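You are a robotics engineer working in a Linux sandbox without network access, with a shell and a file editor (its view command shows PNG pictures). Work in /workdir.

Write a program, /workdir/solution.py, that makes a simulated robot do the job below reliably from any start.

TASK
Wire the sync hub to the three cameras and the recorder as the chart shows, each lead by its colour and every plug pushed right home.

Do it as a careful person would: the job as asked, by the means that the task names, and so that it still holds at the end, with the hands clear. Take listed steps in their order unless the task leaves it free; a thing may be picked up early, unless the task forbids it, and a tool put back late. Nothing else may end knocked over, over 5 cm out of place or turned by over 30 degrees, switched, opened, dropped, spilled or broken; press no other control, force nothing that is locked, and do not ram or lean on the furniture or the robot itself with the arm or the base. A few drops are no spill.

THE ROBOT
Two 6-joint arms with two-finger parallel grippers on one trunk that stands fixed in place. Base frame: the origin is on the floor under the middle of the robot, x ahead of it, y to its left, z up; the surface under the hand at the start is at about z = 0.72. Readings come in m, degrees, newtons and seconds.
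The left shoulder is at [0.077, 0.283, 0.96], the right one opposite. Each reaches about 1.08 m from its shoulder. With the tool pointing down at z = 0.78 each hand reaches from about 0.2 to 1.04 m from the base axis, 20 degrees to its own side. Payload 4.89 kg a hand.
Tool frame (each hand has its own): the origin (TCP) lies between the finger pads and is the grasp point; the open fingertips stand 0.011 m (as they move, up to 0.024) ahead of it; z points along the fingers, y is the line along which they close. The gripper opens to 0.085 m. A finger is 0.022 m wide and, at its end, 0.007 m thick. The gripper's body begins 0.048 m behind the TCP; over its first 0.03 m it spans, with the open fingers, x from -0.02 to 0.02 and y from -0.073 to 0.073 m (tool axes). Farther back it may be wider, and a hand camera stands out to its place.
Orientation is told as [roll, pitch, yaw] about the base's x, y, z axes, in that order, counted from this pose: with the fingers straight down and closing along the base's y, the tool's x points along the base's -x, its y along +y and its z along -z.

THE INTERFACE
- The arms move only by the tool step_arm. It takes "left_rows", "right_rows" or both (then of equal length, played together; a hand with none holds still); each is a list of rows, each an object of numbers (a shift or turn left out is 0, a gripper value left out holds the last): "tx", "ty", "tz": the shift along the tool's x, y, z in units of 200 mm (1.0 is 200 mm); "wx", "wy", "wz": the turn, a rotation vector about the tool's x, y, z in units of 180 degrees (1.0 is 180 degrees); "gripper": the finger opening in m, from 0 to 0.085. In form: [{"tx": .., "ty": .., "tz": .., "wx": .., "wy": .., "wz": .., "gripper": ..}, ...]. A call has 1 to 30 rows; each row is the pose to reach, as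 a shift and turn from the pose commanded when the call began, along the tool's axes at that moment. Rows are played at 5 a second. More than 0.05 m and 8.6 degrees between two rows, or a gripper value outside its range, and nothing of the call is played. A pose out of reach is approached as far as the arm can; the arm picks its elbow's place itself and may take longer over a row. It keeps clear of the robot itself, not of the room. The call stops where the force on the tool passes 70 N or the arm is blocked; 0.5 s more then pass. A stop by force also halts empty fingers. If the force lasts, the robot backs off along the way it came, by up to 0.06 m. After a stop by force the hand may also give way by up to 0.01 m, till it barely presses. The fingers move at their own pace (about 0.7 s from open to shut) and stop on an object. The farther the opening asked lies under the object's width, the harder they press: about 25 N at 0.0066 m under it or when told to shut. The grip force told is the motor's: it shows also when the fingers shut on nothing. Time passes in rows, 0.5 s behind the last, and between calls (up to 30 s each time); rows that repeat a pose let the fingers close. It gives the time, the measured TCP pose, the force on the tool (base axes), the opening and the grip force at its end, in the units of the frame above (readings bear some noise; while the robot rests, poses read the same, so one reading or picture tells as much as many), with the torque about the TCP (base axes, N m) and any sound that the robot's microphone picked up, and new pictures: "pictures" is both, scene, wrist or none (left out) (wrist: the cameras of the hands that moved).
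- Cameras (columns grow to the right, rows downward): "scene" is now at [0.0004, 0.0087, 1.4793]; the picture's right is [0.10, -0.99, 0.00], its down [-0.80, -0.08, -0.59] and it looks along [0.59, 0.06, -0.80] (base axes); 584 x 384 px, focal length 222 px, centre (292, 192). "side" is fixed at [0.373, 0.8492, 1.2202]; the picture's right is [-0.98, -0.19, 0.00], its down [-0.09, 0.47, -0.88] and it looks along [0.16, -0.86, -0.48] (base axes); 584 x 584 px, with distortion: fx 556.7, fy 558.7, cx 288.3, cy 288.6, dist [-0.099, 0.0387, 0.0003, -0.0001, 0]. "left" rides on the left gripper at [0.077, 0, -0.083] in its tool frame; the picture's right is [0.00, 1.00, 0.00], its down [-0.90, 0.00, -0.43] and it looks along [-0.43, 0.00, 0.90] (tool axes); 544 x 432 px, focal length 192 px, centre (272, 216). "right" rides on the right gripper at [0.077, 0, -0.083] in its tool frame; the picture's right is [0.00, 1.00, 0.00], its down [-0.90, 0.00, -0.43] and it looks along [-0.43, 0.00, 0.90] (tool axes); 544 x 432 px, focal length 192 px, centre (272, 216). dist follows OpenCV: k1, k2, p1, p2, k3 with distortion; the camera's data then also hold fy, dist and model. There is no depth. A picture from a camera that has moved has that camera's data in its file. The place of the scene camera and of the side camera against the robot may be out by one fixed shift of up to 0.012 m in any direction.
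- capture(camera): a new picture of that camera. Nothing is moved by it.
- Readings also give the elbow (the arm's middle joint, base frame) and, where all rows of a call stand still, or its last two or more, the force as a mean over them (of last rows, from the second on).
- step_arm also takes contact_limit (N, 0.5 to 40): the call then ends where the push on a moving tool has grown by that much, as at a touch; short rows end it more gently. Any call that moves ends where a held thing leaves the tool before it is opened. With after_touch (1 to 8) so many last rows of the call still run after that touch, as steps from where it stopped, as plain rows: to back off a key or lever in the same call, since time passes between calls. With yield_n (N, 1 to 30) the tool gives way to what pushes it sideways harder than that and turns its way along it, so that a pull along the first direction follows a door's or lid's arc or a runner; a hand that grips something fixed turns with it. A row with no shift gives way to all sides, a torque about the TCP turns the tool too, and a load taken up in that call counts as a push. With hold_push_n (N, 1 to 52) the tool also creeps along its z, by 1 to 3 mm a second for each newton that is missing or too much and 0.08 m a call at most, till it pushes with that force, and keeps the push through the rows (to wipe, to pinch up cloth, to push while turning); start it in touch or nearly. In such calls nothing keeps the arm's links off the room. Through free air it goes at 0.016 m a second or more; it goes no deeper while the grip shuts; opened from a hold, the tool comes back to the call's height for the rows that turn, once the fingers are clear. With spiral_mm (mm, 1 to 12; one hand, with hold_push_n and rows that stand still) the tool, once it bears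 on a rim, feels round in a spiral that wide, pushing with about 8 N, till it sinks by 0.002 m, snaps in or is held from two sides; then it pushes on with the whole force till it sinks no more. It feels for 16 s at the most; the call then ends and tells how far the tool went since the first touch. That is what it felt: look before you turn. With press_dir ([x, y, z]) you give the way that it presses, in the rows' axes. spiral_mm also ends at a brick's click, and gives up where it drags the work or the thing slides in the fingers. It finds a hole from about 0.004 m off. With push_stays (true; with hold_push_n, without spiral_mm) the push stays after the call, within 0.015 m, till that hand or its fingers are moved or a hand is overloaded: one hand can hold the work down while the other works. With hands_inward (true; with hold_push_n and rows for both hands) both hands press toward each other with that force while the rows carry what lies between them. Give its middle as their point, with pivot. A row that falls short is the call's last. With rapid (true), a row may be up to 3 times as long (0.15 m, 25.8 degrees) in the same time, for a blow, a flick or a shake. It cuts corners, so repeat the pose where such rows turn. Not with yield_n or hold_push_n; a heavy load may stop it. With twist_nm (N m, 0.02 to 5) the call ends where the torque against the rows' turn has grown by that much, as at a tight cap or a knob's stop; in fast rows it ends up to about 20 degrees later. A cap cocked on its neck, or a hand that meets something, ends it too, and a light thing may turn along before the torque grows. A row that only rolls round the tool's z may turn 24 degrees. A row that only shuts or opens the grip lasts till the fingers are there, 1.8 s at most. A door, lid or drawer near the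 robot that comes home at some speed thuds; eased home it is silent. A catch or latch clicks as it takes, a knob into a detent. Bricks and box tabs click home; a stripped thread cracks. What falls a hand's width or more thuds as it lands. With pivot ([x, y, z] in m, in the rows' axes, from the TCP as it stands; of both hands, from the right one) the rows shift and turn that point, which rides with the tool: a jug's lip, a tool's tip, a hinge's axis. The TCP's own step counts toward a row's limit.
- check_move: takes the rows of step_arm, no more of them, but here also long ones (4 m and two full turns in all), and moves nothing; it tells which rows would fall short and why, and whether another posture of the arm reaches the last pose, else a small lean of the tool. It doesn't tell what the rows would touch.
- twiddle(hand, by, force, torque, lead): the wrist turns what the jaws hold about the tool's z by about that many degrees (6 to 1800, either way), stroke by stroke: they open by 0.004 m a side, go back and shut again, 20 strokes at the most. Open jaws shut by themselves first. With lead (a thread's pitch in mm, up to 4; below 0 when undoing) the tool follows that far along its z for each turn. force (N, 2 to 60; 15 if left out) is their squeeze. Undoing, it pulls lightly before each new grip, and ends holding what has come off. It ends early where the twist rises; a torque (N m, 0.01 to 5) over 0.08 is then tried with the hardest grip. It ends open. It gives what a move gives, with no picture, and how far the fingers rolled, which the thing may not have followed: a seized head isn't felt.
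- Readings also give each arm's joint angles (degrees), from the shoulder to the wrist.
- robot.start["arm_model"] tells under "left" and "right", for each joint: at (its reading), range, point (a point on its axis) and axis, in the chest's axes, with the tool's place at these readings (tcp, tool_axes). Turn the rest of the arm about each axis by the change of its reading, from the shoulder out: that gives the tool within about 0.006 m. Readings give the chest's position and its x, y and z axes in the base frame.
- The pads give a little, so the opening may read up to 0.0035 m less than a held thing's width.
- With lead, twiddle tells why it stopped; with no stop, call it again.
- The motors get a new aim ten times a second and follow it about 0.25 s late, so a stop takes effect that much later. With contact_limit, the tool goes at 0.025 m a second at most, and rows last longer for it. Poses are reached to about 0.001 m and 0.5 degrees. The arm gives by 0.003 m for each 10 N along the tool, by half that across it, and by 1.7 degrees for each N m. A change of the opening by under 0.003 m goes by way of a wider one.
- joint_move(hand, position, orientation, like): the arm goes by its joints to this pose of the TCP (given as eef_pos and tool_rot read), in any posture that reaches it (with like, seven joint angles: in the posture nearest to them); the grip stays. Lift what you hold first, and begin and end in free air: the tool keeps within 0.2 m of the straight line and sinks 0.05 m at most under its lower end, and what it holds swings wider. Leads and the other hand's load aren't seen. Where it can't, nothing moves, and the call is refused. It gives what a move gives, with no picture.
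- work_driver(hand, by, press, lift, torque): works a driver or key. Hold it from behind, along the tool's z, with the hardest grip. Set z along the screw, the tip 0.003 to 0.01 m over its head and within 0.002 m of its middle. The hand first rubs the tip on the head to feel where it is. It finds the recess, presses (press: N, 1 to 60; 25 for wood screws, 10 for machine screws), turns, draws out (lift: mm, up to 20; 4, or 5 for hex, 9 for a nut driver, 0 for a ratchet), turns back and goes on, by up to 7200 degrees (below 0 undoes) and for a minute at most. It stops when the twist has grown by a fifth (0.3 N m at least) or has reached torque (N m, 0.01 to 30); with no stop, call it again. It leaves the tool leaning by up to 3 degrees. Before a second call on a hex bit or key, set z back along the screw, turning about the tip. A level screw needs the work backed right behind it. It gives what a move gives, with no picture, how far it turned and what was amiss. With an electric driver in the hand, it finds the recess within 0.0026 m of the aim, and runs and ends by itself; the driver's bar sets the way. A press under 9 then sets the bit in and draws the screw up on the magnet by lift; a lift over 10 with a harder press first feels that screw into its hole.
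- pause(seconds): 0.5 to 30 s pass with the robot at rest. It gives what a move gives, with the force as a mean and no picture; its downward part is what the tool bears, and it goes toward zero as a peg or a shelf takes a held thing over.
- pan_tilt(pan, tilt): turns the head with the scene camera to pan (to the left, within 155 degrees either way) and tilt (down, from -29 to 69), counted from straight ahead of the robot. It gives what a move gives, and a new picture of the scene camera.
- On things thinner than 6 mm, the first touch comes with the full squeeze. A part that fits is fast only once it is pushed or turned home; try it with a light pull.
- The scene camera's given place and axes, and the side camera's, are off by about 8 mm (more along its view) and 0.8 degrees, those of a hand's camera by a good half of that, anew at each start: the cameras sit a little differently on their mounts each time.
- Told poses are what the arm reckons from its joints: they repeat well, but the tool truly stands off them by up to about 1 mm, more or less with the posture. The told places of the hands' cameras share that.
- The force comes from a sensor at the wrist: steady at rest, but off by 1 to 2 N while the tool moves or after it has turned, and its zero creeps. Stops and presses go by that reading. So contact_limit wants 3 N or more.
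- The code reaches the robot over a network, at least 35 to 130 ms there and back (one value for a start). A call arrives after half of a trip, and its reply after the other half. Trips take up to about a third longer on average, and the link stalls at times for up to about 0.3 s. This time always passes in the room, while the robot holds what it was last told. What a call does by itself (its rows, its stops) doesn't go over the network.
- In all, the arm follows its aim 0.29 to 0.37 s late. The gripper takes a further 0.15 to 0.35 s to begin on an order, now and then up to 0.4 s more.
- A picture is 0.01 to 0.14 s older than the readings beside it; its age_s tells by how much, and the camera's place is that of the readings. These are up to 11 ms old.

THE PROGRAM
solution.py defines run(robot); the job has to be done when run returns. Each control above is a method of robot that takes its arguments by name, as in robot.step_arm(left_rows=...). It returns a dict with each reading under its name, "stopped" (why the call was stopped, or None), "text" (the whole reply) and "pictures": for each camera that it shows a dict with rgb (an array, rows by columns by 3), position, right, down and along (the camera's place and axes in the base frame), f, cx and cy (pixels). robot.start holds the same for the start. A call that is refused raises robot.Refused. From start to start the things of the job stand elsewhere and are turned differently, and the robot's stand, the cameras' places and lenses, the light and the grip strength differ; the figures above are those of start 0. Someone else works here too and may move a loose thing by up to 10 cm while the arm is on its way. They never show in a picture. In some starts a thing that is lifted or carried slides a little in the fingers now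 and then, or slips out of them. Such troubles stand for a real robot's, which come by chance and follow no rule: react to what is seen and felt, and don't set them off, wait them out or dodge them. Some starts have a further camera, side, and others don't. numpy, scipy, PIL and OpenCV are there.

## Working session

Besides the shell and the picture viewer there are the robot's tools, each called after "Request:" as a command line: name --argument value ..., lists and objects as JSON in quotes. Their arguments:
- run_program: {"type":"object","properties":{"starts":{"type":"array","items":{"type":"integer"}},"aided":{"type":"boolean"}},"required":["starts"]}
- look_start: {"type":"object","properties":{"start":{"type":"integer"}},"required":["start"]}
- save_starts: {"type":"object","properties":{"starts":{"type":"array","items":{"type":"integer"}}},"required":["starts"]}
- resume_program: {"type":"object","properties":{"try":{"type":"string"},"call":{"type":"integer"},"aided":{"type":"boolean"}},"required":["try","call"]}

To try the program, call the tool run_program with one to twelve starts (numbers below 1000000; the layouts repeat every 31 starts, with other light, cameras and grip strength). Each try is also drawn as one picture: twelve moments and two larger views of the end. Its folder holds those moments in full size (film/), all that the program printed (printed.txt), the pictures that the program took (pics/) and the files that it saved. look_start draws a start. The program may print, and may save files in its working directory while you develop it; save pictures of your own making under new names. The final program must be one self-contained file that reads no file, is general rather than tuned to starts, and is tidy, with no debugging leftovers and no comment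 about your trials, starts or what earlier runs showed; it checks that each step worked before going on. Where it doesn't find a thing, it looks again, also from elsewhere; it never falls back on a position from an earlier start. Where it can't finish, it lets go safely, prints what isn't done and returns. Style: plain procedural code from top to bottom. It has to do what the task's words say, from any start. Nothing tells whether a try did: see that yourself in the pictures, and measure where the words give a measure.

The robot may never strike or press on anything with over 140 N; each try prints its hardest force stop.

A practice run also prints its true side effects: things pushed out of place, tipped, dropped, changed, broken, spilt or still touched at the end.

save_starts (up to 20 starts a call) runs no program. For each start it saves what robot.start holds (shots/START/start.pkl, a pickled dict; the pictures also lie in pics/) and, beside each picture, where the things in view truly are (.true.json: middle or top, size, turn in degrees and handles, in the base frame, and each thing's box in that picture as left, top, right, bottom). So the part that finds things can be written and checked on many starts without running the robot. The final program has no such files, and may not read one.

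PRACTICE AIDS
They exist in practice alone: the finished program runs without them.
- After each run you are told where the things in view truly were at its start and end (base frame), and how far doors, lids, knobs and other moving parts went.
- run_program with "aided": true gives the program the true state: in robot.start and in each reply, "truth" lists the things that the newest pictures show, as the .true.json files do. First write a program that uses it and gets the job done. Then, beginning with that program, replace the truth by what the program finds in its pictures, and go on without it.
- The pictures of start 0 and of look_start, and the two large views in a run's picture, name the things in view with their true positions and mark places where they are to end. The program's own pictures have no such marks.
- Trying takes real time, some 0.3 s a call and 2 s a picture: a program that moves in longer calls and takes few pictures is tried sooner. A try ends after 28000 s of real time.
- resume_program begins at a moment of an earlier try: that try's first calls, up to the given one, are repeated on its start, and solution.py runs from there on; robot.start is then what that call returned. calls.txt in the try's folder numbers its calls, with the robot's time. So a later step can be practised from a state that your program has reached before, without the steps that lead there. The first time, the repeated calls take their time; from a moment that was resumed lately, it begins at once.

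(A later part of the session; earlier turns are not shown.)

```bash
cd /workdir && cat src/p4_job.py
```

```text
# ---------------------------------------------------------------- handling plugs
# The hand's pitch when a held plug lies flat, and when it stands upright.
FLAT, UPRIGHT = 55.0, -35.0
# A held plug in the tool frame: the ways of its pin and of its top face, and its centre.
PIN_WAY = np.array([np.cos(np.radians(FLAT)), 0.0, np.sin(np.radians(FLAT))])
TOP_WAY = np.array([np.sin(np.radians(FLAT)), 0.0, -np.cos(np.radians(FLAT))])
HOLD = np.array([-FINGER_HALF_WIDTH, 0.0, TIP]) + 0.004 * TOP_WAY + 0.003 * PIN_WAY
# The same for a plug that is pinched between its two ends.
PINCH_PITCH, PINCH = -30.0, np.array([-0.004, 0.0, TIP + 0.004])
# How far a free plug may be taken from the socket that holds its lead's other end.
TETHER = 0.40
# The height of a held plug at which the rest of its lead hangs clear of the bench.
HANG_Z = BENCH_Z + 0.45
# A plug comes down this far in front of its socket, so that it catches no loop under its face.
RUN_UP = 0.04


def park_stance(job, hand):
    return stance(from_row(job['row'], -0.28, 0.55 * SIDE[hand], 1.05), job['row']['yaw'], 0)


def grasp_stance(plug):
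    return stance(plug['centre'], wrap(plug['angle'] + 180), FLAT, HOLD)


def pinch_stance(job, plug):
    yaw = (plug['angle'] - job['row']['yaw']) % 180 - 90 + job['row']['yaw']
    return stance(plug['centre'], yaw, PINCH_PITCH, PINCH)


def upright_stance(job, back, left, z, yaw, hold=HOLD):
    """The stance that holds a plug, pin down, at a place in row coordinates."""
    return stance(from_row(job['row'], back, left, z), job['row']['yaw'] + yaw, UPRIGHT, hold)


def seated_stance(job, socket, yaw, hold=HOLD):
    return upright_stance(job, 0.0, SOCKETS[socket][1], TOP_Z + HALF_LENGTH, yaw, hold)


def better_hand(goal):
    return max(SIDE, key=lambda hand: reach_margin(hand, goal))


def holding(job, hand):
    return job['read'][hand + '_grip_width'] > 0.012


def carry(job, hand, *goals, step=0.03):
    return move(job, hand, *goals, step=step) and holding(job, hand)


def cramped(job, plug):
    """Whether the devices are in the way of the leaning hand."""
    goal = grasp_stance(plug)
    outline = np.array([[0, side * y, z] for side in (1, -1) for y, z in ((0.028, 0.024), (0.06, -0.04), (0.05, -0.2))])
    back, left, _ = to_row(job['row'], goal[:3] + outline @ tool_axes(*goal[3:]).T).T
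    return np.any((back > [-0.047, -0.037, 0.0] * 2) & (left > -0.34) & (left < 0.31))


def crowding(job, plug):
    """The share of the fingers' room round a plug that other leads take up."""
    along, across = abs((job['others'] - plug['centre']) @ np.c_[heading(plug['angle']), heading(plug['angle'] + 90)]).T
    return np.sum((along < 0.022) & (across < 0.025)) * SURVEY_CELL ** 2 / (0.044 * 0.05)


def failures(job, plug):
    return sum(np.linalg.norm(place - plug['centre']) < 0.015 for place in job['failed'])


def insertion_yaws(socket, wide):
    """The hand's yaws that suit a socket, the best first; a plug held across its width needs a quarter turn."""
    if wide:
        return [90.0 if socket == 'recorder data' else -90.0]
    if 'hub' in socket or 'data' in socket:
        return [0.0]
    inward = -np.sign(SOCKETS[socket][1])
    return [30 * inward, 0.0, -20 * inward]


def choose(job, plugs, sockets):
    """The plug, socket, hand and yaw that make the easiest next step."""
    options = []
    for plug, socket, hand in itertools.product(plugs, sockets, SIDE):
        for rank, yaw in enumerate(insertion_yaws(socket, plug['colour'] == 'white')):
            start, end = grasp_stance(plug), shifted(seated_stance(job, socket, yaw), 0.08 * UP)
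            margins = np.array([reach_margin(hand, start), reach_margin(hand, end)])
            cost = np.maximum(0.02 - margins, 0) @ [100, 1000] - np.minimum(margins, 0.15).sum()
            cost += 0.3 * np.linalg.norm((end - start)[:3]) + 0.1 * rank + 0.5 * ('hub' in socket)
            cost += cramped(job, plug) + 3 * crowding(job, plug) + 0.8 * failures(job, plug)
            options.append((cost, plug, socket, hand, yaw))
    return min(options, key=lambda option: option[0])[1:]


def clear_place(job, plug):
    """A place near a plug with room to grip it, even if its stiff cable turns it back as it lies now."""
    back, left, z = to_row(job['row'], plug['centre'])
    anchors = [SOCKETS[socket][1] for socket in CHART[plug['colour']] if socket in job['plugged']]
    options = []
    for to_back, to_left in itertools.product(np.arange(-0.39, -0.11, 0.01), left + np.arange(-0.06, 0.061, 0.02)):
        moved = dict(plug, centre=from_row(job['row'], to_back, to_left, z))
        cost = np.hypot(to_back - back + 0.04, to_left - left) + 2 * crowding(job, moved) + 5 * max(abs(to_left) - 0.33, 0)
        cost += cramped(job, dict(plug, centre=from_row(job['row'], to_back + 0.03, to_left, z)))
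        cost += sum(9 * max(np.hypot(to_back, to_left - anchor) - TETHER, 0) for anchor in anchors)
        options.append((cost, moved['centre']))
    return min(options, key=lambda option: option[0])[1]


def pinch_out(job, hand, plug):
    """Pinches an awkward plug between its ends, from the front, and moves it to a clear place."""
    goal = pinch_stance(job, plug)
    away = -heading(goal[3])
    over = shifted(goal, -0.03 * tool_axes(*goal[3:])[:, 2])
    target = stance(clear_place(job, plug) + 0.002 * UP, job['row']['yaw'], PINCH_PITCH, PINCH)
    if move(job, hand, shifted(over, 0.03 * UP), over, grip=0.04):
        move(job, hand, goal, step=0.005, contact_limit=5)
        if set_grip(job, hand, 0.02) > 0.025:
            log('  pinch', job['read'][hand + '_grip_width'], to_row(job['row'], target[:3])[:2].round(2))  #dev
            carry(job, hand, shifted(goal, 0.004 * UP + 0.01 * away), shifted(goal, 0.025 * UP + 0.02 * away),
                  shifted(target, 0.025 * UP), target, step=0.012)
        set_grip(job, hand, 0.04)
    here = present_stance(job, hand)
    move(job, hand, shifted(here, 0.1 * UP - 0.03 * heading(here[3])))


def grasp(job, hand, plug):
    """Grips a lying plug by its sides. Gives the plug with its place in the hand, or None."""
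    if not move(job, hand, shifted(grasp_stance(plug), 0.04 * UP)):
        return None
    seen = plug_from_close(job, plug, take_view(job, hand))
    log('  close', seen and [(1000 * (seen['centre'] - plug['centre'])[:2]).round().tolist(), round(wrap(seen['angle'] - plug['angle']))])  #dev
    if seen is None or abs(wrap(seen['angle'] - plug['angle'])) > 25:
        return None
    goal = grasp_stance(seen)
    move(job, hand, shifted(goal, 0.02 * UP), grip=WIDTH[plug['colour']] + 0.01)
    move(job, hand, goal, step=0.006, contact_limit=6)
    place, axes = tool_pose(job, hand)
    hold = axes.T @ (seen['centre'] - place) * [1, 0, 1]
    if np.linalg.norm(hold - HOLD) < 0.005 and 0.012 < set_grip(job, hand, 0) < WIDTH[plug['colour']] + 0.0015:
        return dict(seen, hold=hold, wide=job['read'][hand + '_grip_width'] > 0.017)
    log('  NOGRIP', (1000 * (hold - HOLD)).round(), job['read'][hand + '_grip_width'])  #dev
    set_grip(job, hand, 0.03)
    return None


def lay_out(job, hand, socket, yaw):
    """Lifts a whole lead by the held plug and, on the way to the socket, lays its far end on the front of the bench.

    While the lead hangs, it goes back and forth once to shed any cable that rests on its lower plug.
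    """
    side = -1 if any(socket == ends[0] for ends in CHART.values()) else 1
    arc = [upright_stance(job, -0.42 * out, SOCKETS[socket][1] + 0.1 * side * out, z, yaw + (90 * side - yaw) * out)
           for out, z in ((1.0, HANG_Z), (0.95, 1.135), (0.8, 1.11), (0.55, 1.06), (0.25, 0.95), (0.1, 0.86))]
    here = present_stance(job, hand)
    back, left, _ = to_row(job['row'], 0.7 * here[:3] + 0.3 * arc[0][:3] + 0.14 * heading(here[3]))
    hanging = stance(from_row(job['row'], min(back, -0.25), left, HANG_Z), here[3], UPRIGHT, HOLD)
    if not carry(job, hand, shifted(here, 0.06 * UP + 0.02 * heading(here[3])), hanging):
        return False
    peek(job, 'lifted')  #dev
    if not carry(job, hand, shifted(hanging, 0.1 * heading(job['row']['yaw']) + 0.02 * UP), arc[0], step=0.018):
        return False
    peek(job, 'hanging')  #dev
    return carry(job, hand, *arc[1:], step=0.025)


def raise_loop(job, hand, socket):
    """Carries a lead's second plug high and tipped back, so that the loop comes to lean behind the devices."""
    arc = [stance(from_row(job['row'], back, SOCKETS[socket][1], z), job['row']['yaw'], UPRIGHT + lean, HOLD)
           for back, z, lean in ((-0.2, 0.95, 0), (-RUN_UP, 0.97, 20), (-RUN_UP, 0.83, 20))]
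    here = present_stance(job, hand)
    return carry(job, hand, shifted(here, 0.06 * UP + 0.03 * heading(here[3])), *arc)


def push_down(job, hand, rock=0.0, **options):
    """Pushes the held plug straight down, pitching it about its pin by so many degrees."""
    rows = [make_row(np.zeros(3), [0.0, rock * share, 0.0]) for share in (0.3, 0.65, 1, 1, 1)]
    if rock:
        options['pivot'] = (HOLD + (HALF_LENGTH + 0.006) * PIN_WAY).tolist()
    play(job, {hand: rows}, hold_push_n=20, press_dir=(-UP @ tool_pose(job, hand)[1]).tolist(), **options)


def insert(job, hand, plug, socket, yaw):
    """Feels the pin into its socket and pushes until it snaps.

    A plug may sit askew in the fingers. It is rocked if it jams part way in, and aimed anew if it finds no hole.
    """
    seated = seated_stance(job, socket, yaw, plug['hold'])
    pin = PIN_LENGTH[plug['colour']]
    for offset in (0.0, -0.006, 0.006, -0.012):
        touching = shifted(seated, pin * UP + offset * heading(seated[3]))
        over = shifted(touching, 0.011 * UP)
        if not carry(job, hand, shifted(over, -RUN_UP * heading(job['row']['yaw'])), over, step=0.012):
            return False
        held(job, hand, plug); peek(job, 'over')  #dev
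        snaps = job['heard'].count('snap')
        move(job, hand, shifted(touching, -0.008 * UP), step=0.003, contact_limit=4)
        push_down(job, hand, spiral_mm=5)
        for rock in (5, 5, 6, -8, -8, -5, -5):
            if job['heard'].count('snap') == snaps and present_stance(job, hand)[2] < touching[2] - 0.003:
                log('  NOSNAP rock', rock, round(1000 * (present_stance(job, hand) - seated)[2], 1))  #dev
                push_down(job, hand, rock)
        log('  RESULT', plug['colour'], socket, 'snap' if job['heard'].count('snap') > snaps else 'NOSNAP', 1000 * (present_stance(job, hand) - seated)[:3])  #dev
        if job['heard'].count('snap') > snaps:
            push_down(job, hand)
            return True
        held(job, hand, plug); peek(job, 'stuck')  #dev
        move(job, hand, shifted(present_stance(job, hand), 0.03 * UP), step=0.01)
    return False


def way_out(job, seated):
    """The stances by which a hand leaves a seated plug, toward the front."""
    away = -heading(seated[3])
    return [shifted(seated, 0.03 * away + 0.02 * UP),
            shifted(seated, 0.08 * away - 0.06 * heading(job['row']['yaw']) + 0.08 * UP)]


def let_go(job, hand):
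    set_grip(job, hand, 0.028)
    move(job, hand, *way_out(job, present_stance(job, hand)), step=0.02)


def grip_seated(job, socket):
    """Shuts the better placed hand where a socket's plug should be, and gives that hand."""
    goal = seated_stance(job, socket, job['plugged'][socket])
    hand = better_hand(goal)
    near, far = way_out(job, goal)
    move(job, OTHER[hand], park_stance(job, OTHER[hand]))
    if move(job, hand, far, near, grip=0.028):
        move(job, hand, goal, step=0.008, contact_limit=8)
    set_grip(job, hand, 0)
    return hand


def press_home(job, hand, socket):
    """Pushes a squarely gripped plug right home and lets go; empty fingers mean an empty socket."""
    if holding(job, hand):
        push_down(job, hand)
    else:
        log('  NOPLUG', socket)  #dev
        del job['plugged'][socket]
    let_go(job, hand)


def put_down(job, hand, plug):
    """Lays whatever the fingers still hold back on the bench where the plug lay."""
    goal = grasp_stance(plug)
    if job['read'][hand + '_grip_width'] > 0.002:
        here = present_stance(job, hand)
        midway = np.r_[(here[:2] + goal[:2]) / 2, max(here[2], 0.92), here[3:]]
        if move(job, hand, shifted(here, 0.02 * UP), midway, shifted(goal, 0.1 * UP), shifted(goal, 0.025 * UP), step=0.025):
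            move(job, hand, shifted(goal, 0.002 * UP), step=0.006, contact_limit=5)
    set_grip(job, hand, 0.03)
    move(job, hand, shifted(present_stance(job, hand), 0.1 * UP - 0.03 * heading(job['row']['yaw'])))


# ---------------------------------------------------------------- the job

def deliver(job, hand, plug, socket, yaw):
    """Takes a held plug into its socket and presses it home with a fresh grip, or else lays it down again."""
    second = any(end in job['plugged'] for end in CHART[plug['colour']])
    carried = raise_loop(job, hand, socket) if second else lay_out(job, hand, socket, yaw)
    if carried and insert(job, hand, plug, socket, yaw):
        job['plugged'][socket] = 0.0 if plug['wide'] else yaw
        seated = seated_stance(job, socket, yaw)
        set_grip(job, hand, 0.028)
        move(job, hand, shifted(seated, 0.02 * UP))
        move(job, hand, seated, step=0.006, contact_limit=8)
        set_grip(job, hand, 0)
        press_home(job, hand, socket)
    else:
        put_down(job, hand, plug)


def plug_in(job, plugs, sockets):
    """One try at getting one of a lead's lying plugs into one of its free sockets."""
    plug, socket, hand, yaw = choose(job, plugs, sockets)
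    awkward = cramped(job, plug) or failures(job, plug) % 2 or reach_margin(hand, grasp_stance(plug)) < 0
    if awkward:
        hand = better_hand(pinch_stance(job, plug))
    log('->', socket, hand, yaw, 'LR'[int(plug['centre'][1] < max(p['centre'][1] for p in plugs))])  #dev
    look = stance(plug['centre'] + 0.18 * UP, np.clip(grasp_stance(plug)[3], -110, 110), 25, CAMERA_PLACE)
    move_hands(job, {hand: [shifted(look, 0.1 * UP), look], OTHER[hand]: [park_stance(job, OTHER[hand])]}, {})
    seen = plug_from_close(job, plug, take_view(job, hand))
    if seen is None:
        log('  NOTSEEN')  #dev
        job['failed'].append(plug['centre'])
    elif awkward or cramped(job, seen):
        job['failed'].append(seen['centre'])
        pinch_out(job, hand, seen)
    elif gripped := grasp(job, hand, seen):
        held(job, hand, gripped)  #dev
        yaws = insertion_yaws(socket, gripped['wide'])
        deliver(job, hand, gripped, socket, yaw if yaw in yaws else yaws[0])
    else:
        job['failed'].append(seen['centre'])
        move(job, hand, shifted(present_stance(job, hand), 0.1 * UP))


def lay_anew(job, colour):
    """Unplugs a half-wired lead and lays it out again, to bring its free plug within reach."""
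    socket = next(end for end in CHART[colour] if end in job['plugged'])
    log('  ANEW', socket)  #dev
    hand = grip_seated(job, socket)
    yaw = job['plugged'].pop(socket)
    heard = job['heard']
    if holding(job, hand) and carry(job, hand, shifted(present_stance(job, hand), 0.04 * UP), step=0.004):
        job['heard'] = heard
        left = SOCKETS[socket][1]
        plug = {'colour': colour, 'centre': from_row(job['row'], -0.12, left, BENCH_Z + HALF_HEIGHT),
                'angle': job['row']['yaw'] + np.copysign(90, left), 'hold': HOLD, 'wide': False}
        deliver(job, hand, dict(plug, centre=clear_place(job, plug)), socket, yaw)
    else:
        job['plugged'][socket] = yaw
        let_go(job, hand)
        press_home(job, grip_seated(job, socket), socket)


def check_sockets(job):
    """If a plug was heard to come out, feels for every plug and pushes it home once more."""
    if 'pop' in job['heard']:
        job['heard'] = ''
        for socket in [socket for socket in SOCKETS if socket in job['plugged']]:
            log('  CHECK', socket)  #dev
            press_home(job, grip_seated(job, socket), socket)


def wire_lead(job, colour):
    """Works on a lead until both its plugs are in, or too many tries have failed."""
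    fruitless = 0
    for _ in range(10):
        sockets = [socket for socket in CHART[colour] if socket not in job['plugged']]
        if not sockets:
            return
        plugs = survey(job, colour)
        peek(job, 'survey')  #dev
        log(colour, [(to_row(job['row'], p['centre'])[:2].round(2).tolist(), round(p['angle'])) for p in plugs])  #dev
        if len(sockets) == 1 and (not plugs or fruitless >= 4):
            lay_anew(job, colour)
            fruitless = 0
        elif plugs:
            plug_in(job, plugs[:len(sockets)], sockets)
            fruitless = 0 if any(socket in job['plugged'] for socket in sockets) else fruitless + 1
        else:
            return


def run(robot):
    job = {'robot': robot, 'read': robot.start, 'heard': '', 'mounts': {}, 'plugged': {}, 'failed': []}
    if not (find_row(job) and calibrate_cameras(job) and find_sockets(job)):
        print('Not done: the sockets were not found, so no lead is plugged in.')
        return
    log('row', job['row'])  #dev
    for colour in 2 * list(CHART):
        wire_lead(job, colour)
        check_sockets(job)
    views_from(job, -0.22, (0.17, -0.17), 0.95, -45)  #dev
    move_hands(job, {hand: [park_stance(job, hand)] for hand in SIDE}, {})
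    peek(job, 'end')  #dev
    missing = [socket for socket in SOCKETS if socket not in job['plugged']]
    print('Not plugged in: ' + ', '.join(missing) if missing else 'All five leads are plugged in.')
```

```bash
cd /workdir && cat src/p1_base.py src/p2_row.py
```

```text
"""Wires the sync hub to the three cameras and the recorder.

The leads lie flat and the sockets face up. Each plug is therefore gripped with the
hand leaning far over its lead, stood upright by pitching the hand the other way,
and pushed into its socket until it snaps.
"""
import itertools

import cv2
import numpy as np
from scipy import ndimage
from scipy.optimize import least_squares
from scipy.spatial.transform import Rotation

# The wiring chart: each lead's left and right socket. They are wired in this order: white needs
# the most room for the hand, and black's loop may sag over the table camera's socket.
CHART = {
    'white': ('hub data', 'recorder data'),
    'green': ('wrist camera', 'hub Z'),
    'red': ('head camera', 'hub Y'),
    'yellow': ('hub X', 'table camera'),
    'black': ('hub power', 'recorder power'),
}

# The row of devices: each socket's kind and its place to the left of the hub's middle (m).
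SOCKETS = {
    'head camera': ('jack', 0.260), 'wrist camera': ('jack', 0.170),
    'hub X': ('jack', 0.086), 'hub Y': ('jack', 0.043), 'hub Z': ('jack', 0.0),
    'hub data': ('slot', -0.043), 'hub power': ('barrel', -0.086),
    'table camera': ('jack', -0.167),
    'recorder data': ('slot', -0.247), 'recorder power': ('barrel', -0.293),
}
BENCH_Z = 0.72
TOP_Z = BENCH_Z + 0.042

# The plugs (m).
HALF_LENGTH = 0.015
HALF_HEIGHT = 0.0075
WIDTH = {'white': 0.019, 'black': 0.015, 'green': 0.015, 'yellow': 0.015, 'red': 0.015}
PIN_LENGTH = {'white': 0.009, 'black': 0.010, 'green': 0.014, 'yellow': 0.014, 'red': 0.014}

# The robot.
SIDE = {'left': 1, 'right': -1}
OTHER = {'left': 'right', 'right': 'left'}
FINGERS_DOWN = np.diag([-1.0, 1.0, -1.0])
OPEN = 0.085
TIP = 0.0243
FINGER_HALF_WIDTH = 0.011
CAMERA_PLACE = np.array([0.077, 0.0, -0.0825])
CAMERA_AXES = np.array([[0.0, 1.0, 0.0], [-0.903, 0.0, -0.4297], [-0.4297, 0.0, 0.903]]).T
UP = np.array([0.0, 0.0, 1.0])


# ---------------------------------------------------------------- moving
# A stance is [x, y, z, yaw, pitch] of a tool, in m and degrees.

def tool_axes(yaw, pitch):
    return Rotation.from_euler('ZY', [yaw, pitch], degrees=True).as_matrix() @ FINGERS_DOWN


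def stance(point, yaw, pitch, tool_point=(0.0, 0.0, 0.0)):
    """The stance that puts a point of the tool at a point of the room."""
    return np.r_[point - tool_axes(yaw, pitch) @ tool_point, yaw, pitch]


def shifted(base, shift):
    return base + np.r_[shift, 0.0, 0.0]


def wrap(angle):
    return (angle + 180.0) % 360.0 - 180.0


def heading(angle):
    return np.array([np.cos(np.radians(angle)), np.sin(np.radians(angle)), 0.0])


def bearing(vector):
    return np.degrees(np.arctan2(vector[1], vector[0]))


def tool_pose(job, hand):
    turn = Rotation.from_euler('xyz', job['read'][hand + '_tool_rot'], degrees=True)
    return np.array(job['read'][hand + '_eef_pos'], float), turn.as_matrix() @ FINGERS_DOWN


def present_stance(job, hand):
    _, pitch, yaw = job['read'][hand + '_tool_rot']
    return np.r_[job['read'][hand + '_eef_pos'], yaw, pitch]


def reach_margin(hand, goal):
    """How far (m) the arm is from being stretched out or folded up; below 0 it can't get there."""
    along = tool_axes(*goal[3:])[:, 2]
    wrist = goal[:3] - 0.242 * along - [0.06, 0.42 * SIDE[hand], 0.96]
    radius = max(np.hypot(*wrist[:2]), 0.134)
    swing = bearing(wrist) + SIDE[hand] * np.degrees(np.arcsin(0.134 / radius))
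    if abs(goal[3] - swing) > 155:
        return -1.0
    link = np.cross(heading(swing + 90), along)
    forearm_end = wrist + 0.1 * link / np.linalg.norm(link)
    span = np.hypot(forearm_end @ heading(swing), forearm_end[2])
    return min(0.805 - span, span - 0.18)


def path_through(start, goals, step):
    path = []
    for goal in goals:
        change = goal - start
        count = int(np.ceil(max(np.linalg.norm(change[:3]) / step, np.hypot(*change[3:]) / 7.5, 1)))
        path += [start + change * (i + 1) / count for i in range(count)]
        start = goal
    return path


def make_row(shift, turn=(0.0, 0.0, 0.0)):
    values = np.r_[np.asarray(shift) / 0.2, np.asarray(turn) / 180.0]
    return dict(zip(('tx', 'ty', 'tz', 'wx', 'wy', 'wz'), values.tolist()))


def rows_along(job, hand, path, grip):
    """Rows that follow a path; they trail it a little where a step would be too long."""
    place, axes = tool_pose(job, hand)
    shift, turn = np.zeros(3), Rotation.identity()
    rows = []
    for goal in path:
        step = axes.T @ (goal[:3] - place) - shift
        shift = shift + step * min(1.0, 0.049 / (np.linalg.norm(step) + 1e-9))
        step = (turn.inv() * Rotation.from_matrix(axes.T @ tool_axes(*goal[3:]))).as_rotvec(degrees=True)
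        turn = turn * Rotation.from_rotvec(step * min(1.0, 8.4 / (np.linalg.norm(step) + 1e-9)), degrees=True)
        rows.append(make_row(shift, turn.as_rotvec(degrees=True)))
        if grip is not None:
            rows[-1]['gripper'] = float(grip)
    return rows


def play(job, rows, **options):
    """Plays each hand's rows and notes the readings and sounds. False if the call was stopped or refused."""
    try:
        job['read'] = job['robot'].step_arm(**{hand + '_rows': r for hand, r in rows.items()}, **options)
    except job['robot'].Refused as refusal:
        print('A move was refused:', refusal)
        return False
    job['heard'] += ' ' + str(job['read'].get('heard') or '')
    return not job['read']['stopped']


def move_hands(job, goals, grips, step=0.04, **options):
    """Takes each hand through its list of stances. False if the move was stopped."""
    paths = {hand: path_through(present_stance(job, hand), goals[hand], step) for hand in goals}
    count = max(map(len, paths.values()))
    for part in np.array_split(np.arange(count), int(np.ceil(count / 22))):
        rows = {hand: rows_along(job, hand, [path[min(i, len(path) - 1)] for i in part], grips.get(hand))
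                for hand, path in paths.items()}
        if not play(job, rows, **options):
            return False
    return True


def move(job, hand, *goals, grip=None, **options):
    return move_hands(job, {hand: goals}, {hand: grip}, **options)


def set_grip(job, hand, opening):
    play(job, {hand: [{'gripper': float(opening)}]})
    return job['read'][hand + '_grip_width']


# ---------------------------------------------------------------- cameras

# Straight edges of the open gripper's outline, on its +y half (tool frame, mm).
GRIPPER_EDGES = np.array([
    [[9.8, 43.3, 10.2], [9.4, 49.3, 11.1]],
    [[-3.7, 42.8, 11.8], [6.0, 42.8, 11.8]],
    [[-11.0, 43.0, -21.7], [-11.0, 43.1, 7.4]],
    [[10.3, 8.7, -47.6], [10.3, 14.5, -47.6]],
    [[10.3, 0.9, -49.5], [10.2, 6.8, -47.8]],
    [[12.7, 74.0, -39.5], [12.9, 73.0, -46.5]],
    [[7.1, 62.4, -30.4], [7.1, 67.5, -32.3]],
    [[7.9, 55.7, -4.1], [7.6, 56.1, -20.4]],
]) / 1000


def take_view(job, camera):
    """A picture with its camera's place; for a hand camera, by its calibrated mount."""
    picture = job['robot'].capture(camera=camera)['pictures'][camera]
    view = {'camera': camera, 'rgb': np.asarray(picture['rgb']), 'f': picture['f'],
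            'centre': np.array([picture['cx'], picture['cy']]) - 0.5,
            'place': np.array(picture['position']),
            'axes': np.c_[picture['right'], picture['down'], picture['along']]}
    if camera in job['mounts']:
        place, axes = tool_pose(job, camera)
        mount = job['mounts'][camera]
        view.update(place=place + axes @ mount['place'], axes=axes @ mount['axes'], tool=(place, axes))
    return view


def project(view, points):
    local = (points - view['place']) @ view['axes']
    return local[..., :2] / np.maximum(local[..., 2:], 1e-3) * view['f'] + view['centre']


def point_at_height(view, pixel, z):
    ray = view['axes'] @ np.r_[(pixel - view['centre']) / view['f'], 1.0]
    return view['place'] + ray * (z - view['place'][2]) / ray[2]


def sample(image, pixels):
    return ndimage.map_coordinates(image, [pixels[..., 1], pixels[..., 0]], order=1, mode='nearest')


def grey(view):
    return cv2.cvtColor(view['rgb'], cv2.COLOR_RGB2GRAY).astype(np.float32)


def gripper_outline(view, error):
    """The mount for a mounting error, and there the outline's pixels with their outward normals."""
    mount = dict(view, place=CAMERA_PLACE + CAMERA_AXES @ error[:3],
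                 axes=CAMERA_AXES @ Rotation.from_rotvec(error[3:]).as_matrix())
    ends = project(mount, np.concatenate([GRIPPER_EDGES, GRIPPER_EDGES[:, ::-1] * [1, -1, 1]]))
    span = ends[:, 1] - ends[:, 0]
    pixels = ends[:, :1] + np.linspace(0, 1, 7)[:, None] * span[:, None]
    normals = span[:, ::-1] * [1, -1] / np.linalg.norm(span, axis=1, keepdims=True)
    return mount, pixels.reshape(-1, 2), np.repeat(normals, 7, axis=0)


def fit_mount(views):
    """Where a hand camera truly sits on its tool, from the outline of the dark, open gripper."""
    view = views[0]
    image = np.max([grey(v) for v in views], axis=0)
    image = np.minimum(image, np.percentile(image[:len(image) // 2], 20))
    soft = cv2.GaussianBlur(np.log(image + 10), (0, 0), 2.0)

    def contrast(shift):
        _, pixels, normals = gripper_outline(view, np.r_[shift, 0, 0, 0])
        return np.sum(sample(soft, pixels + 3 * normals) - sample(soft, pixels - 3 * normals))

    across = np.arange(-0.016, 0.017, 0.002)
    error = np.r_[max(itertools.product(across, across, np.arange(-0.024, 0.025, 0.003)), key=contrast), 0, 0, 0]
    sharp = cv2.GaussianBlur(image, (0, 0), 0.7)
    for reach in (6, 3, 2):
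        _, pixels, normals = gripper_outline(view, error)
        steps = np.arange(-reach, reach + 0.1, 0.25)
        lines = pixels[:, None] + steps[:, None] * normals[:, None]
        rise = sample(sharp, lines + 0.5 * normals[:, None]) - sample(sharp, lines - 0.5 * normals[:, None])
        peak = np.maximum(rise - 0.7 * rise.max(axis=1, keepdims=True), 1e-9)
        edges = pixels + normals * (peak @ steps / peak.sum(axis=1))[:, None]
        seen = (rise.max(axis=1) > 4) & np.all((lines > 1) & (lines < np.array(image.shape[::-1]) - 2), axis=(1, 2))

        def misfit(change):
            _, pixels, normals = gripper_outline(view, error + change)
            return np.r_[np.sum((edges - pixels) * normals, axis=1)[seen], 100 * (error + change)[3:]]

        fit = least_squares(misfit, np.zeros(6), loss='soft_l1', f_scale=0.4, x_scale=0.001)
        error = error + fit.x
    if np.sum(np.abs(fit.fun) < 0.8) < 0.5 * len(edges):
        return None
    return gripper_outline(view, error)[0]


# ---------------------------------------------------------------- the row of devices
# Row coordinates: behind the line of sockets, left of the hub's middle, height over the floor.

def from_row(row, back, left, z):
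    back, left, z = (a[..., None] for a in np.broadcast_arrays(back, left, z))
    return row['origin'] + back * heading(row['yaw']) + left * heading(row['yaw'] + 90) + z * UP


def to_row(row, points):
    return (points - row['origin']) @ np.c_[heading(row['yaw']), heading(row['yaw'] + 90), UP]


def row_through(points, lefts):
    """The row that has the given points at the given places along it, and their misfits."""
    along = (lefts - lefts.mean()) @ (points - points.mean(axis=0))
    yaw = wrap(bearing(along) - 90)
    origins = (points - np.outer(lefts, heading(yaw + 90))) * [1, 1, 0]
    return {'origin': origins.mean(axis=0), 'yaw': yaw}, np.linalg.norm(origins - origins.mean(axis=0), axis=1)


def rough_row(view):
    """The row of devices, from its three blue cameras."""
    red, green, blue = cv2.split(cv2.GaussianBlur(view['rgb'], (0, 0), 0.8).astype(np.float32) + 4)
    lefts = np.array([left for name, (_, left) in SOCKETS.items() if 'camera' in name])
    best, least = None, 0.02
    for ratio in (1.3, 1.45, 1.6):
        mask = (blue > ratio * green) & (blue > ratio ** 2 * red) & (blue > 35)
        mask = cv2.morphologyEx(mask.astype(np.uint8), cv2.MORPH_CLOSE, np.ones((3, 1)))
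        _, _, stats, middles = cv2.connectedComponentsWithStats(mask)
        points = []
        for area, middle in zip(stats[1:, cv2.CC_STAT_AREA], middles[1:]):
            point = point_at_height(view, middle, TOP_Z - 0.007)
            if 0.035 < np.sqrt(area) * np.linalg.norm(point - view['place']) / view['f'] < 0.1:
                points.append(point)
        for three in itertools.permutations(points, 3):
            row, misfits = row_through(np.array(three), lefts)
            if abs(row['yaw']) < 35 and misfits.max() < least:
                best, least = row, misfits.max()
    return best


def socket_template(kind, cell):
    """A socket from above: a light rim round a dark hole."""
    x, y = np.meshgrid(*(np.arange(-n, n + 1) * cell * 1000 for n in
                         {'jack': (13, 13), 'barrel': (15, 15), 'slot': (21, 15)}[kind]), indexing='ij')
    outside = {'jack': np.hypot(x, y) - 2.7, 'barrel': np.hypot(x, y) - 3.7,
               'slot': np.maximum(abs(x) - 7, abs(y) - 3.25)}[kind]
    return (np.exp(-outside ** 2 / 0.5) - 0.5 / (1 + np.exp(4 * outside))).astype(np.float32)


def exact_row(row, views):
    """The row of devices, from the sockets in close views."""
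    cell = 0.0005
    backs, lefts = np.arange(-0.05, 0.08, cell), np.arange(-0.36, 0.33, cell)
    grid = from_row(row, backs[:, None], lefts, TOP_Z)
    matches = {kind: np.zeros(grid.shape[:2], np.float32) for kind, _ in SOCKETS.values()}
    for view in views:
        pixels = project(view, grid).astype(np.float32)
        image = cv2.remap(grey(view), pixels, None, cv2.INTER_CUBIC)
        usable = np.all(abs(pixels - view['centre']) < view['centre'] - 15, axis=2)
        usable &= np.linalg.norm(grid - view['place'], axis=2) < 0.22
        for kind in matches:
            template = socket_template(kind, cell)
            match = np.pad(cv2.matchTemplate(image, template, cv2.TM_CCOEFF_NORMED),
                           [(n // 2, n // 2) for n in template.shape])
            matches[kind] += usable * np.maximum(match, 0) ** 4
    spread = {kind: cv2.GaussianBlur(np.minimum(m, 0.2), (0, 0), 2) for kind, m in matches.items()}
    trials = []
    for slant in np.radians(np.arange(-3, 3.1, 0.25)):
        offsets = [np.round(np.array([-slant * left, left]) / cell).astype(int) for _, left in SOCKETS.values()]
        votes = sum(np.roll(spread[kind], -offset, (0, 1)) for (kind, _), offset in zip(SOCKETS.values(), offsets))
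        votes *= abs(lefts) < 0.05
        trials.append((votes.max(), np.unravel_index(votes.argmax(), votes.shape) + np.array(offsets)))
    found = []
    for (kind, left), (i, j) in zip(SOCKETS.values(), max(trials, key=lambda trial: trial[0])[1]):
        window = np.s_[max(i - 5, 0):max(i + 6, 0), j - 5:j + 6]
        match = matches[kind][window]
        if match.size and match.max() > 0.04:
            weights = np.maximum(match - 0.3 * match.max(), 0)
            found.append((np.tensordot(weights, grid[window], 2) / weights.sum(), left))
    if len(found) < 7:
        return None
    row, misfits = row_through(*map(np.array, zip(*found)))
    return row if np.median(misfits) < 0.0012 else None


def camera_stance(job, back, left, z, pitch):
    """The stance that puts a hand's camera at a place in row coordinates."""
    return stance(from_row(job['row'], back, left, z), job['row']['yaw'], pitch, CAMERA_PLACE)


def views_from(job, back, lefts, z, pitch):
    """A view from each hand, side by side and with open fingers."""
    move_hands(job, {hand: [camera_stance(job, back, left, z, pitch)] for hand, left in zip(SIDE, lefts)},
               dict.fromkeys(SIDE, OPEN))
    return [take_view(job, hand) for hand in SIDE]


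def find_row(job):
    """Finds the devices roughly with the head's camera, the arms spread out of its sight."""
    move_hands(job, {'left': [np.array([0.42, 0.6, 1.05, 0, 0])], 'right': [np.array([0.35, -0.75, 1.05, 0, 0])]}, {})
    job['row'] = rough_row(take_view(job, 'scene'))
    for pan, tilt in ((0, 45), (-20, 45), (20, 45), (-8, 60), (-8, 32)):
        if job['row'] is None:
            job['robot'].pan_tilt(pan=pan, tilt=tilt)
            job['row'] = rough_row(take_view(job, 'scene'))
    return job['row'] is not None


def calibrate_cameras(job):
    """Finds both hand cameras' mounts, with the grippers seen against the light bench."""
    views = views_from(job, -0.25, (0.2, -0.2), 1.08, 0)
    job['row'] = rough_row(views[0]) or job['row']
    for back, left in ((-0.30, 0.2), (-0.34, 0.14), (-0.26, 0.26)):
        views += views_from(job, back, (left, -left), 0.89, 10)
        mounts = {hand: fit_mount([view for view in views if view['camera'] == hand]) for hand in SIDE}
        if all(mounts.values()):
            job['mounts'] = mounts
            return True
    return False


def find_sockets(job):
    """Makes the row exact, from close views of its sockets."""
    views = []
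    for back, shift in ((-0.10, 0.0), (-0.085, 0.03), (-0.115, -0.03)):
        for lefts in np.array([[0.26, -0.08], [0.10, -0.24]]) + shift:
            views += views_from(job, back, lefts, 0.89, -15)
        row = exact_row(job['row'], views)
        if row:
            job['row'] = row
            return True
    return False
```

```bash
cd /workdir && cat src/p3_plugs.py src/dev.py build.sh tools/zoom.py tools/show.py; python3 tools/brief.py '019_start108' | tail -30
```

```text
# ---------------------------------------------------------------- finding plugs
# A plug is its colour, the centre of its body and the bearing of its pin.

SURVEY_CELL = 0.0015
# What hides the bench: the devices (row coordinates) and the open gripper's +y half (tool frame).
DEVICE_BOXES = [((-0.037, 0.1), (-0.319, 0.29), (BENCH_Z, TOP_Z))]
DEVICE_BOXES += [((-0.047, 0.0), (left - 0.013, left + 0.013), (BENCH_Z + 0.008, TOP_Z - 0.008))
                 for name, (_, left) in SOCKETS.items() if 'camera' in name]
GRIPPER_BOXES = [((-0.012, 0.012), (0.0415, 0.057), (-0.025, 0.013)),
                 ((-0.02, 0.012), (0.036, 0.075), (-0.07, -0.024)),
                 ((-0.03, 0.012), (0.0, 0.075), (-0.11, -0.046))]


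def colour_scores(view, grid, usable):
    """For each lead, how much each point of a grid has its colour: 0 for bare bench, 1 for a plug."""
    pixels = project(view, grid).astype(np.float32)
    image = cv2.remap(view['rgb'], pixels, None, cv2.INTER_LINEAR)
    _, nearest = ndimage.distance_transform_edt(~ndimage.binary_erosion(usable, iterations=3), return_indices=True)
    mirrored = np.clip(2 * nearest - np.indices(usable.shape), 0, np.array(usable.shape)[:, None, None] - 1)
    filled = np.where(usable[..., None], image, np.median(image[usable], axis=0).astype(np.uint8))[tuple(mirrored)]
    size = int(0.04 / np.linalg.norm(grid[0, 1] - grid[0, 0])) * 2 + 1
    ratios = image / (cv2.medianBlur(filled, size) + np.float32(1))
    red, green, blue = cv2.split(ratios)
    most = ratios.max(axis=2)
    overexposed = (image > 245) & (most[..., None] > 1.06)
    least = (ratios + overexposed).min(axis=2)
    scores = {'white': (least - 1.08 - np.maximum(most - least - 0.15, 0)) / 0.2,
              'black': (0.72 - most - np.maximum(most - least - 0.05, 0) * 1.5) / 0.25,
              'green': (np.minimum(green - red, 1.3 * (green - blue)) - 0.05) / 0.3,
              'yellow': (green - blue - 3 * np.maximum(green - 0.9 * red, 0) - 0.1) / 0.5,
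              'red': (red - green - 1.2 * abs(green - blue) - 0.07) / 0.42}
    return {colour: np.clip(score, 0, 1) * usable for colour, score in scores.items()}


def behind_boxes(eye, points, boxes):
    """Which points of a grid the boxes hide from an eye."""
    rays = np.moveaxis(points - eye + 1e-9, -1, 0).astype(np.float32, order='C')
    hidden = False
    for box in boxes:
        low, high = np.float32(np.transpose(box) - eye)[..., None, None] / rays
        hidden |= np.minimum(low, high).max(axis=0, initial=0) < np.maximum(low, high).min(axis=0, initial=1)
    return hidden


def bench_scores(job, view, grid):
    """The colour scores of a grid over the bench, left at 0 where the view doesn't show the bench."""
    hidden = np.any(abs(project(view, grid) - view['centre']) > view['centre'], axis=2)
    hidden |= behind_boxes(to_row(job['row'], view['place']), to_row(job['row'], grid), DEVICE_BOXES)
    place, axes = view['tool']
    for half in (axes, axes * [1, -1, 1]):
        hidden |= behind_boxes((view['place'] - place) @ half, (grid - place) @ half, GRIPPER_BOXES)
    if hidden.mean() > 0.9:
        return dict.fromkeys(CHART, np.zeros(hidden.shape, np.float32))
    return colour_scores(view, grid, ~hidden)


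def plug_template(angle, cell, slack):
    """Weights that give 1 on a plug's body with nothing of its colour beside it."""
    steps = np.arange(-int(0.03 / cell), int(0.03 / cell) + 1) * cell
    along = abs(steps[:, None] * np.cos(angle) + steps * np.sin(angle))
    across = abs(steps * np.cos(angle) - steps[:, None] * np.sin(angle))
    outside = np.maximum(along - HALF_LENGTH, across - HALF_HEIGHT)
    body = np.clip(0.5 - outside / cell, 0, 1)
    rim = np.clip(1 - abs(outside - slack) / 0.003, 0, 1) * (across > 0.005)
    return (body / body.sum() - rim / rim.sum()).astype(np.float32)


def cable_strength(score, cell, index, angle, bend):
    """How plainly a cable, bent by up to so many degrees, leaves the plug at this index in this direction."""
    arcs = np.arange(0.0, 0.042, 0.004)[:, None] * np.exp(1j * np.radians(np.arange(-bend, bend + 1, 2)))
    points = (0.024 + arcs) * np.exp(1j * angle) / cell
    strengths = sample(score, index[::-1] + np.dstack([points.imag, points.real])).max(axis=1)
    return min(2 * np.median(strengths), 1.0)


def plugs_in(job, colour, grid, score, slack, bend):
    """The plugs of a colour on a grid that runs along the row's axes, the plainest first."""
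    cell = np.linalg.norm(grid[0, 1] - grid[0, 0])
    angles = np.radians(np.arange(0, 180, 10))
    soft = cv2.GaussianBlur(score, (0, 0), 0.001 / cell)
    fits = np.array([cv2.filter2D(soft, -1, plug_template(angle, cell, slack), borderType=cv2.BORDER_CONSTANT)
                     for angle in angles])
    best = fits.max(axis=0)
    plugs = []
    for index in np.argwhere((best > 0.64) & (best == ndimage.maximum_filter(best, int(0.028 / cell)))):
        near = np.s_[max(index[0] - 4, 0):index[0] + 5, max(index[1] - 4, 0):index[1] + 5]
        weights = np.maximum(fits[(slice(None), *near)] - best[tuple(index)] + 0.08, 0)
        centre = np.tensordot(weights.sum(axis=0), grid[near], 2) / weights.sum()
        axis = np.angle(weights.sum(axis=(1, 2)) @ np.exp(2j * angles)) / 2
        (stray, _), (cable, away) = sorted((cable_strength(score, cell, index, way, bend), way)
                                           for way in (axis, axis + np.pi))
        angle = wrap(job['row']['yaw'] + np.degrees(away) + 180)
        if colour == 'white':
            centre -= 0.003 * heading(angle)  # Its broad, bright blade passes for part of the body.
        if cable > 0.3:
            plugs.append({'colour': colour, 'centre': np.r_[centre[:2], BENCH_Z + HALF_HEIGHT], 'angle': angle,
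                          'dbg': (best[tuple(index)], cable, stray),  #dev
                          'plainness': best[tuple(index)] + 0.3 * (cable - stray)})
    return sorted(plugs, key=lambda plug: -plug['plainness'])


def plugs_on_bench(job, colour, views):
    """The plugs of a colour in views from high above; notes where the other leads lie."""
    grid = from_row(job['row'], np.arange(-0.5, 0.03, SURVEY_CELL)[:, None], np.arange(-0.53, 0.53, SURVEY_CELL),
                    BENCH_Z + 0.009)
    found, others = [], np.zeros(grid.shape[:2], bool)
    for view in views:
        scores = bench_scores(job, view, grid)
        steep = np.linalg.norm((grid - view['place'])[..., :2], axis=2) < view['place'][2] - BENCH_Z
        found += plugs_in(job, colour, grid, scores.pop(colour) * steep, slack=0.006, bend=24)
        others |= steep & (np.max(list(scores.values()), axis=0) > 0.5)
    job['others'] = grid[others]
    plugs = []
    for plug in sorted(found, key=lambda plug: -plug['plainness']):
        if all(np.linalg.norm(plug['centre'] - other['centre']) > 0.02 for other in plugs):
            plugs.append(plug)
    return plugs


def plug_from_close(job, plug, view):
    """The plug as a close view shows it, or None if it isn't there."""
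    back, left, _ = to_row(job['row'], plug['centre'])
    steps = np.arange(-0.08, 0.08, 0.0008)
    grid = from_row(job['row'], back + steps[:, None], left + steps, BENCH_Z + 0.009)
    plugs = plugs_in(job, plug['colour'], grid, bench_scores(job, view, grid)[plug['colour']], slack=0.004, bend=100)
    return next((seen for seen in plugs if np.linalg.norm(seen['centre'] - plug['centre']) < 0.03), None)


def survey(job, colour):
    """A lead's plugs that lie on the bench; looks from other places while it sees none."""
    for back, left, z in ((-0.25, 0.2, 1.1), (-0.32, 0.11, 1.03), (-0.2, 0.33, 1.05)):
        plugs = plugs_on_bench(job, colour, views_from(job, back, (left, -left), z, 5))
        if plugs:
            return plugs
    return []




# ======== dev only
import pickle as _pickle, sys as _sys, time as _time, traceback as _tb
_V = []
_LOG = open('log.txt', 'w')
_N = [0]
def log(*a):
    print(*[np.round(x, 4).tolist() if isinstance(x, (np.ndarray, float)) else x for x in a], file=_LOG, flush=True)
def _who():
    f = _sys._getframe(2); n = []
    while f and f.f_code.co_name not in ('run', '_run'):
        if f.f_code.co_name not in ('move', 'move_hands', 'w', '<listcomp>', '<dictcomp>'): n.append(f.f_code.co_name)
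        f = f.f_back
    return '<'.join(n[:2])
_take_view, _play, _run = take_view, play, run
class _Robot:
    def __init__(s, r): s.r = r; s.truth = None
    def __getattr__(s, k):
        a = getattr(s.r, k)
        if k in ('start', 'Refused'): return a
        def call(**kw):
            _N[0] += 1
            r = a(**kw)
            if k == 'capture': s.truth = r.get('truth')
            return r
        return call
def take_view(job, camera):
    v = _take_view(job, camera)
    v['truth'] = job['robot'].truth; v['n'] = len(_V)
    _V.append(dict({k: x for k, x in v.items() if k != 'rgb'}, tag=_who(), call=_N[0], row=job.get('row'), now=job.get('now'), plugged=dict(job.get('plugged', {})),
                   read={k: x for k, x in job['read'].items() if k not in ('pictures', 'arm_model', 'text', 'truth')}))
    log('  #%d view %d' % (_N[0], len(_V) - 1), camera, _V[-1]['tag'])
    return v
def play(job, rows, **o):
    ok = _play(job, rows, **o); r = job['read']
    log('  #%d t%.0f %s' % (_N[0], r['time'], _who()), *['%s %s %s F%s w%.1f' % (h[0], (np.array(r[h + '_eef_pos']) * 1000).round(1).tolist(), r[h + '_tool_rot'], r[h + '_contact_force'], r[h + '_grip_width'] * 1000) for h in rows],
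        'HEARD ' + str(r['heard']) if r.get('heard') else '', 'STOP ' + r['stopped'][11:90] if r['stopped'] else '')
    return ok
def run(robot):
    t = _time.process_time()
    try:
        _run(_Robot(robot))
    except Exception:
        log(_tb.format_exc()); raise
    finally:
        _pickle.dump(_V, open('views.pkl', 'wb')); log('cpu', _time.process_time() - t)
def peek(job, tag='', camera='side'):
    take_view(job, camera if camera in job['robot'].start['pictures'] else 'scene'); _V[-1]['tag'] = tag
def held(job, hand, plug):
    v = take_view(job, hand); p, R = tool_pose(job, hand); colour = plug['colour']
    for t in v['truth'] or []:
        if t['name'] == colour + ' plug' and np.linalg.norm(t['centre'] - p) < 0.06:
            q = R.T @ (t['centre'] - p) - plug['hold']
            log('  in hand: pin %.1f y %.1f top %.1f' % (q @ PIN_WAY * 1000 - (PIN_LENGTH[colour] - 0.010) * 500, q[1] * 1000, q @ TOP_WAY * 1000), t['yaw'], t['tilt'])
#!/bin/bash
cd /workdir
case $1 in
truth) cat src/p1_base.py src/p2_row.py src/p3_truth.py src/p4_job.py $2 src/dev.py > solution.py;;
dev) cat src/p1_base.py src/p2_row.py src/p3_plugs.py src/p4_job.py $2 src/dev.py > solution.py;;
final) cat src/p1_base.py src/p2_row.py src/p3_plugs.py src/p4_job.py | grep -v '#dev$' > solution.py;;
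esac
python3 -m py_compile solution.py && wc -l solution.py
# zoom.py run cols half(m) u,v,z idx...  -> v/a.png : crops round a row point
import sys;sys.path.insert(0,'/workdir/tools')
from lib import *
V=load(sys.argv[1],False);cols=int(sys.argv[2]);half=float(sys.argv[3]);q=np.array(eval(sys.argv[4]));ims=[]
for a in sys.argv[5:]:
    v=pic(V[int(a)]);d=(V[-1]['row']['origin']+q-v['place'])@v['axes'];u=d[:2]/d[2]*v['f']+v['centre'];w=int(half*v['f']/d[2])
    im=cv2.getRectSubPix(np.ascontiguousarray(v['rgb'][:,:,::-1]),(2*w,w*3//2),(float(u[0]),float(u[1])))
    if v['camera'] in('left','right'): im=im[::-1,::-1]
    im=cv2.resize(np.ascontiguousarray(im),(440,330),interpolation=cv2.INTER_CUBIC);cv2.putText(im,a+' '+v['tag'][:20],(3,14),0,0.45,(0,255,255),1);ims.append(im)
while len(ims)%cols: ims.append(ims[0]*0)
cv2.imwrite('/workdir/v/a.png',np.vstack([np.hstack(ims[i:i+cols]) for i in range(0,len(ims),cols)]))
# show.py run cols scale sel...   (sel: view index, or cam name, or tag substring) -> v/a.png
import sys;sys.path.insert(0,'/workdir/tools')
from lib import *
ims=[];cols=int(sys.argv[2]);s=float(sys.argv[3])
for run in sys.argv[1].split(','):
  V=load(run,False)
  for a in sys.argv[4:]:
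    for i in ([int(a)%len(V)] if a.lstrip('-').isdigit() else [i for i,v in enumerate(V) if v['camera']==a or a in v['tag']]):
        v=pic(V[i]);im=v['rgb'][:,:,::-1]
        if v['camera'] in('left','right'): im=im[::-1,::-1]
        elif v.get('row'):
            d=(v['row']['origin']+[-0.17,0,0.85]-v['place'])@v['axes'];u=(d[:2]/d[2]*v['f']+v['centre']).astype(int);w=int(0.44*v['f']/d[2]);h=w*432//544
            im=cv2.getRectSubPix(np.ascontiguousarray(im),(2*w,2*h),(float(u[0]),float(u[1])))
        im=cv2.resize(np.ascontiguousarray(im),(int(544*s),int(432*s)),interpolation=cv2.INTER_CUBIC if 544*s>=im.shape[1] else cv2.INTER_AREA)
        cv2.putText(im,f"{run.split('start')[-1]}:{i} {v['camera'][0]} {v['tag'][:22]}",(3,14),0,0.45,(0,255,255),1); ims.append(im)
while len(ims)%cols: ims.append(ims[0]*0)
cv2.imwrite('/workdir/v/a.png',np.vstack([np.hstack(ims[i:i+cols]) for i in range(0,len(ims),cols)]))
== 019_start108
white [([-.23,.19],85),([-.26,-.29],-94)] -> recorder data right 90.0 Rv11#18 |close [[-1.0, -0.0], 1] |h 1.5 -0.5 0.4 176.0 90 |h 1.0 -0.0 -0.0 180.0 1 |snap [-0.1, -1.6, 0.5]
white [([-.36,-.09],165)] -> hub data left -90.0 Lv21#48 |close [[-3.0, 1.0], -1] |h -3.0 -0.2 2.8 61.0 90 |h -3.0 -0.3 2.0 0.0 3 |snap [2.5, 0.6, -4.0]
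green [([-.07,.2],88),([-.09,-.29],-89)] -> wrist camera left -30.0 Lv29#75 |pinch 0.03 [-0.17, 0.2]
green [([-.15,.2],94),([-.09,-.29],-89)] -> wrist camera left -30.0 Lv33#87 |close [[0.0, 1.0], 0] |h -0.4 0.4 0.4 5.0 90 |h -0.7 -0.3 -1.2 59.0 1 |snap [0.4, 0.5, -2.0]
green [([-.34,-.0],-158)] -> hub Z left 0.0 Lv43#117 |close [[-1.0, -0.0], 0] |h -0.8 -1.0 0.4 30.0 90 |h 0.9 -0.4 0.1 -180.0 3 |snap [0.8, -0.0, -0.2]
red [([-.29,.13],116),([-.18,-.34],-91)] -> head camera left -30.0 Lv51#144 |close [[0.0, 1.0], -1] |h -0.9 0.1 0.5 30.0 90 |h -2.0 0.1 0.0 60.0 3 |snap [1.7, 0.2, -2.4]
red [([-.35,.13],-166)] -> hub Y left 0.0 Lv61#175 |close [[-0.0, -0.0], 0] |h -0.6 -0.2 0.5 75.0 90 |h -1.8 -0.4 -0.2 -180.0 1 |snap [0.3, -0.2, -2.0]
yellow [([-.18,.1],98),([-.08,-.38],-73)] -> table camera right 30.0 Lv69#202 |close [[-0.0, 1.0], 0] |h -0.6 -0.1 0.6 12.0 90 |h 0.1 0.3 0.2 120.0 0 |snap [-0.2, -0.4, -1.1]
yellow [([-.35,-.05],169)] -> hub X left 0.0 Lv79#233 |close [[-1.0, 0.0], 0] |h -1.8 -0.4 0.5 -104.0 90 |h -2.4 -0.0 -0.2 -90.0 0 |snap [0.9, 0.4, -2.3]
black [([-.11,.32],85),([-.16,-.16],-103)] -> recorder power right 30.0 Rv87#260 |close [[-0.0, -0.0], 0] |h 0.8 -0.3 0.4 165.0 90 |h 0.3 0.2 -0.5 120.0 1 |snap [-0.7, -1.0, 0.0]
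black [([-.35,-.17],170)] -> hub power right 0.0 Lv97#291 |close [[-0.0, 0.0], 0] |h 0.8 0.4 0.5 -94.0 90 |h 2.2 -0.1 -0.0 0.0 6 |snap [0.2, -0.2, 2.2]
cpu 1.5237
```

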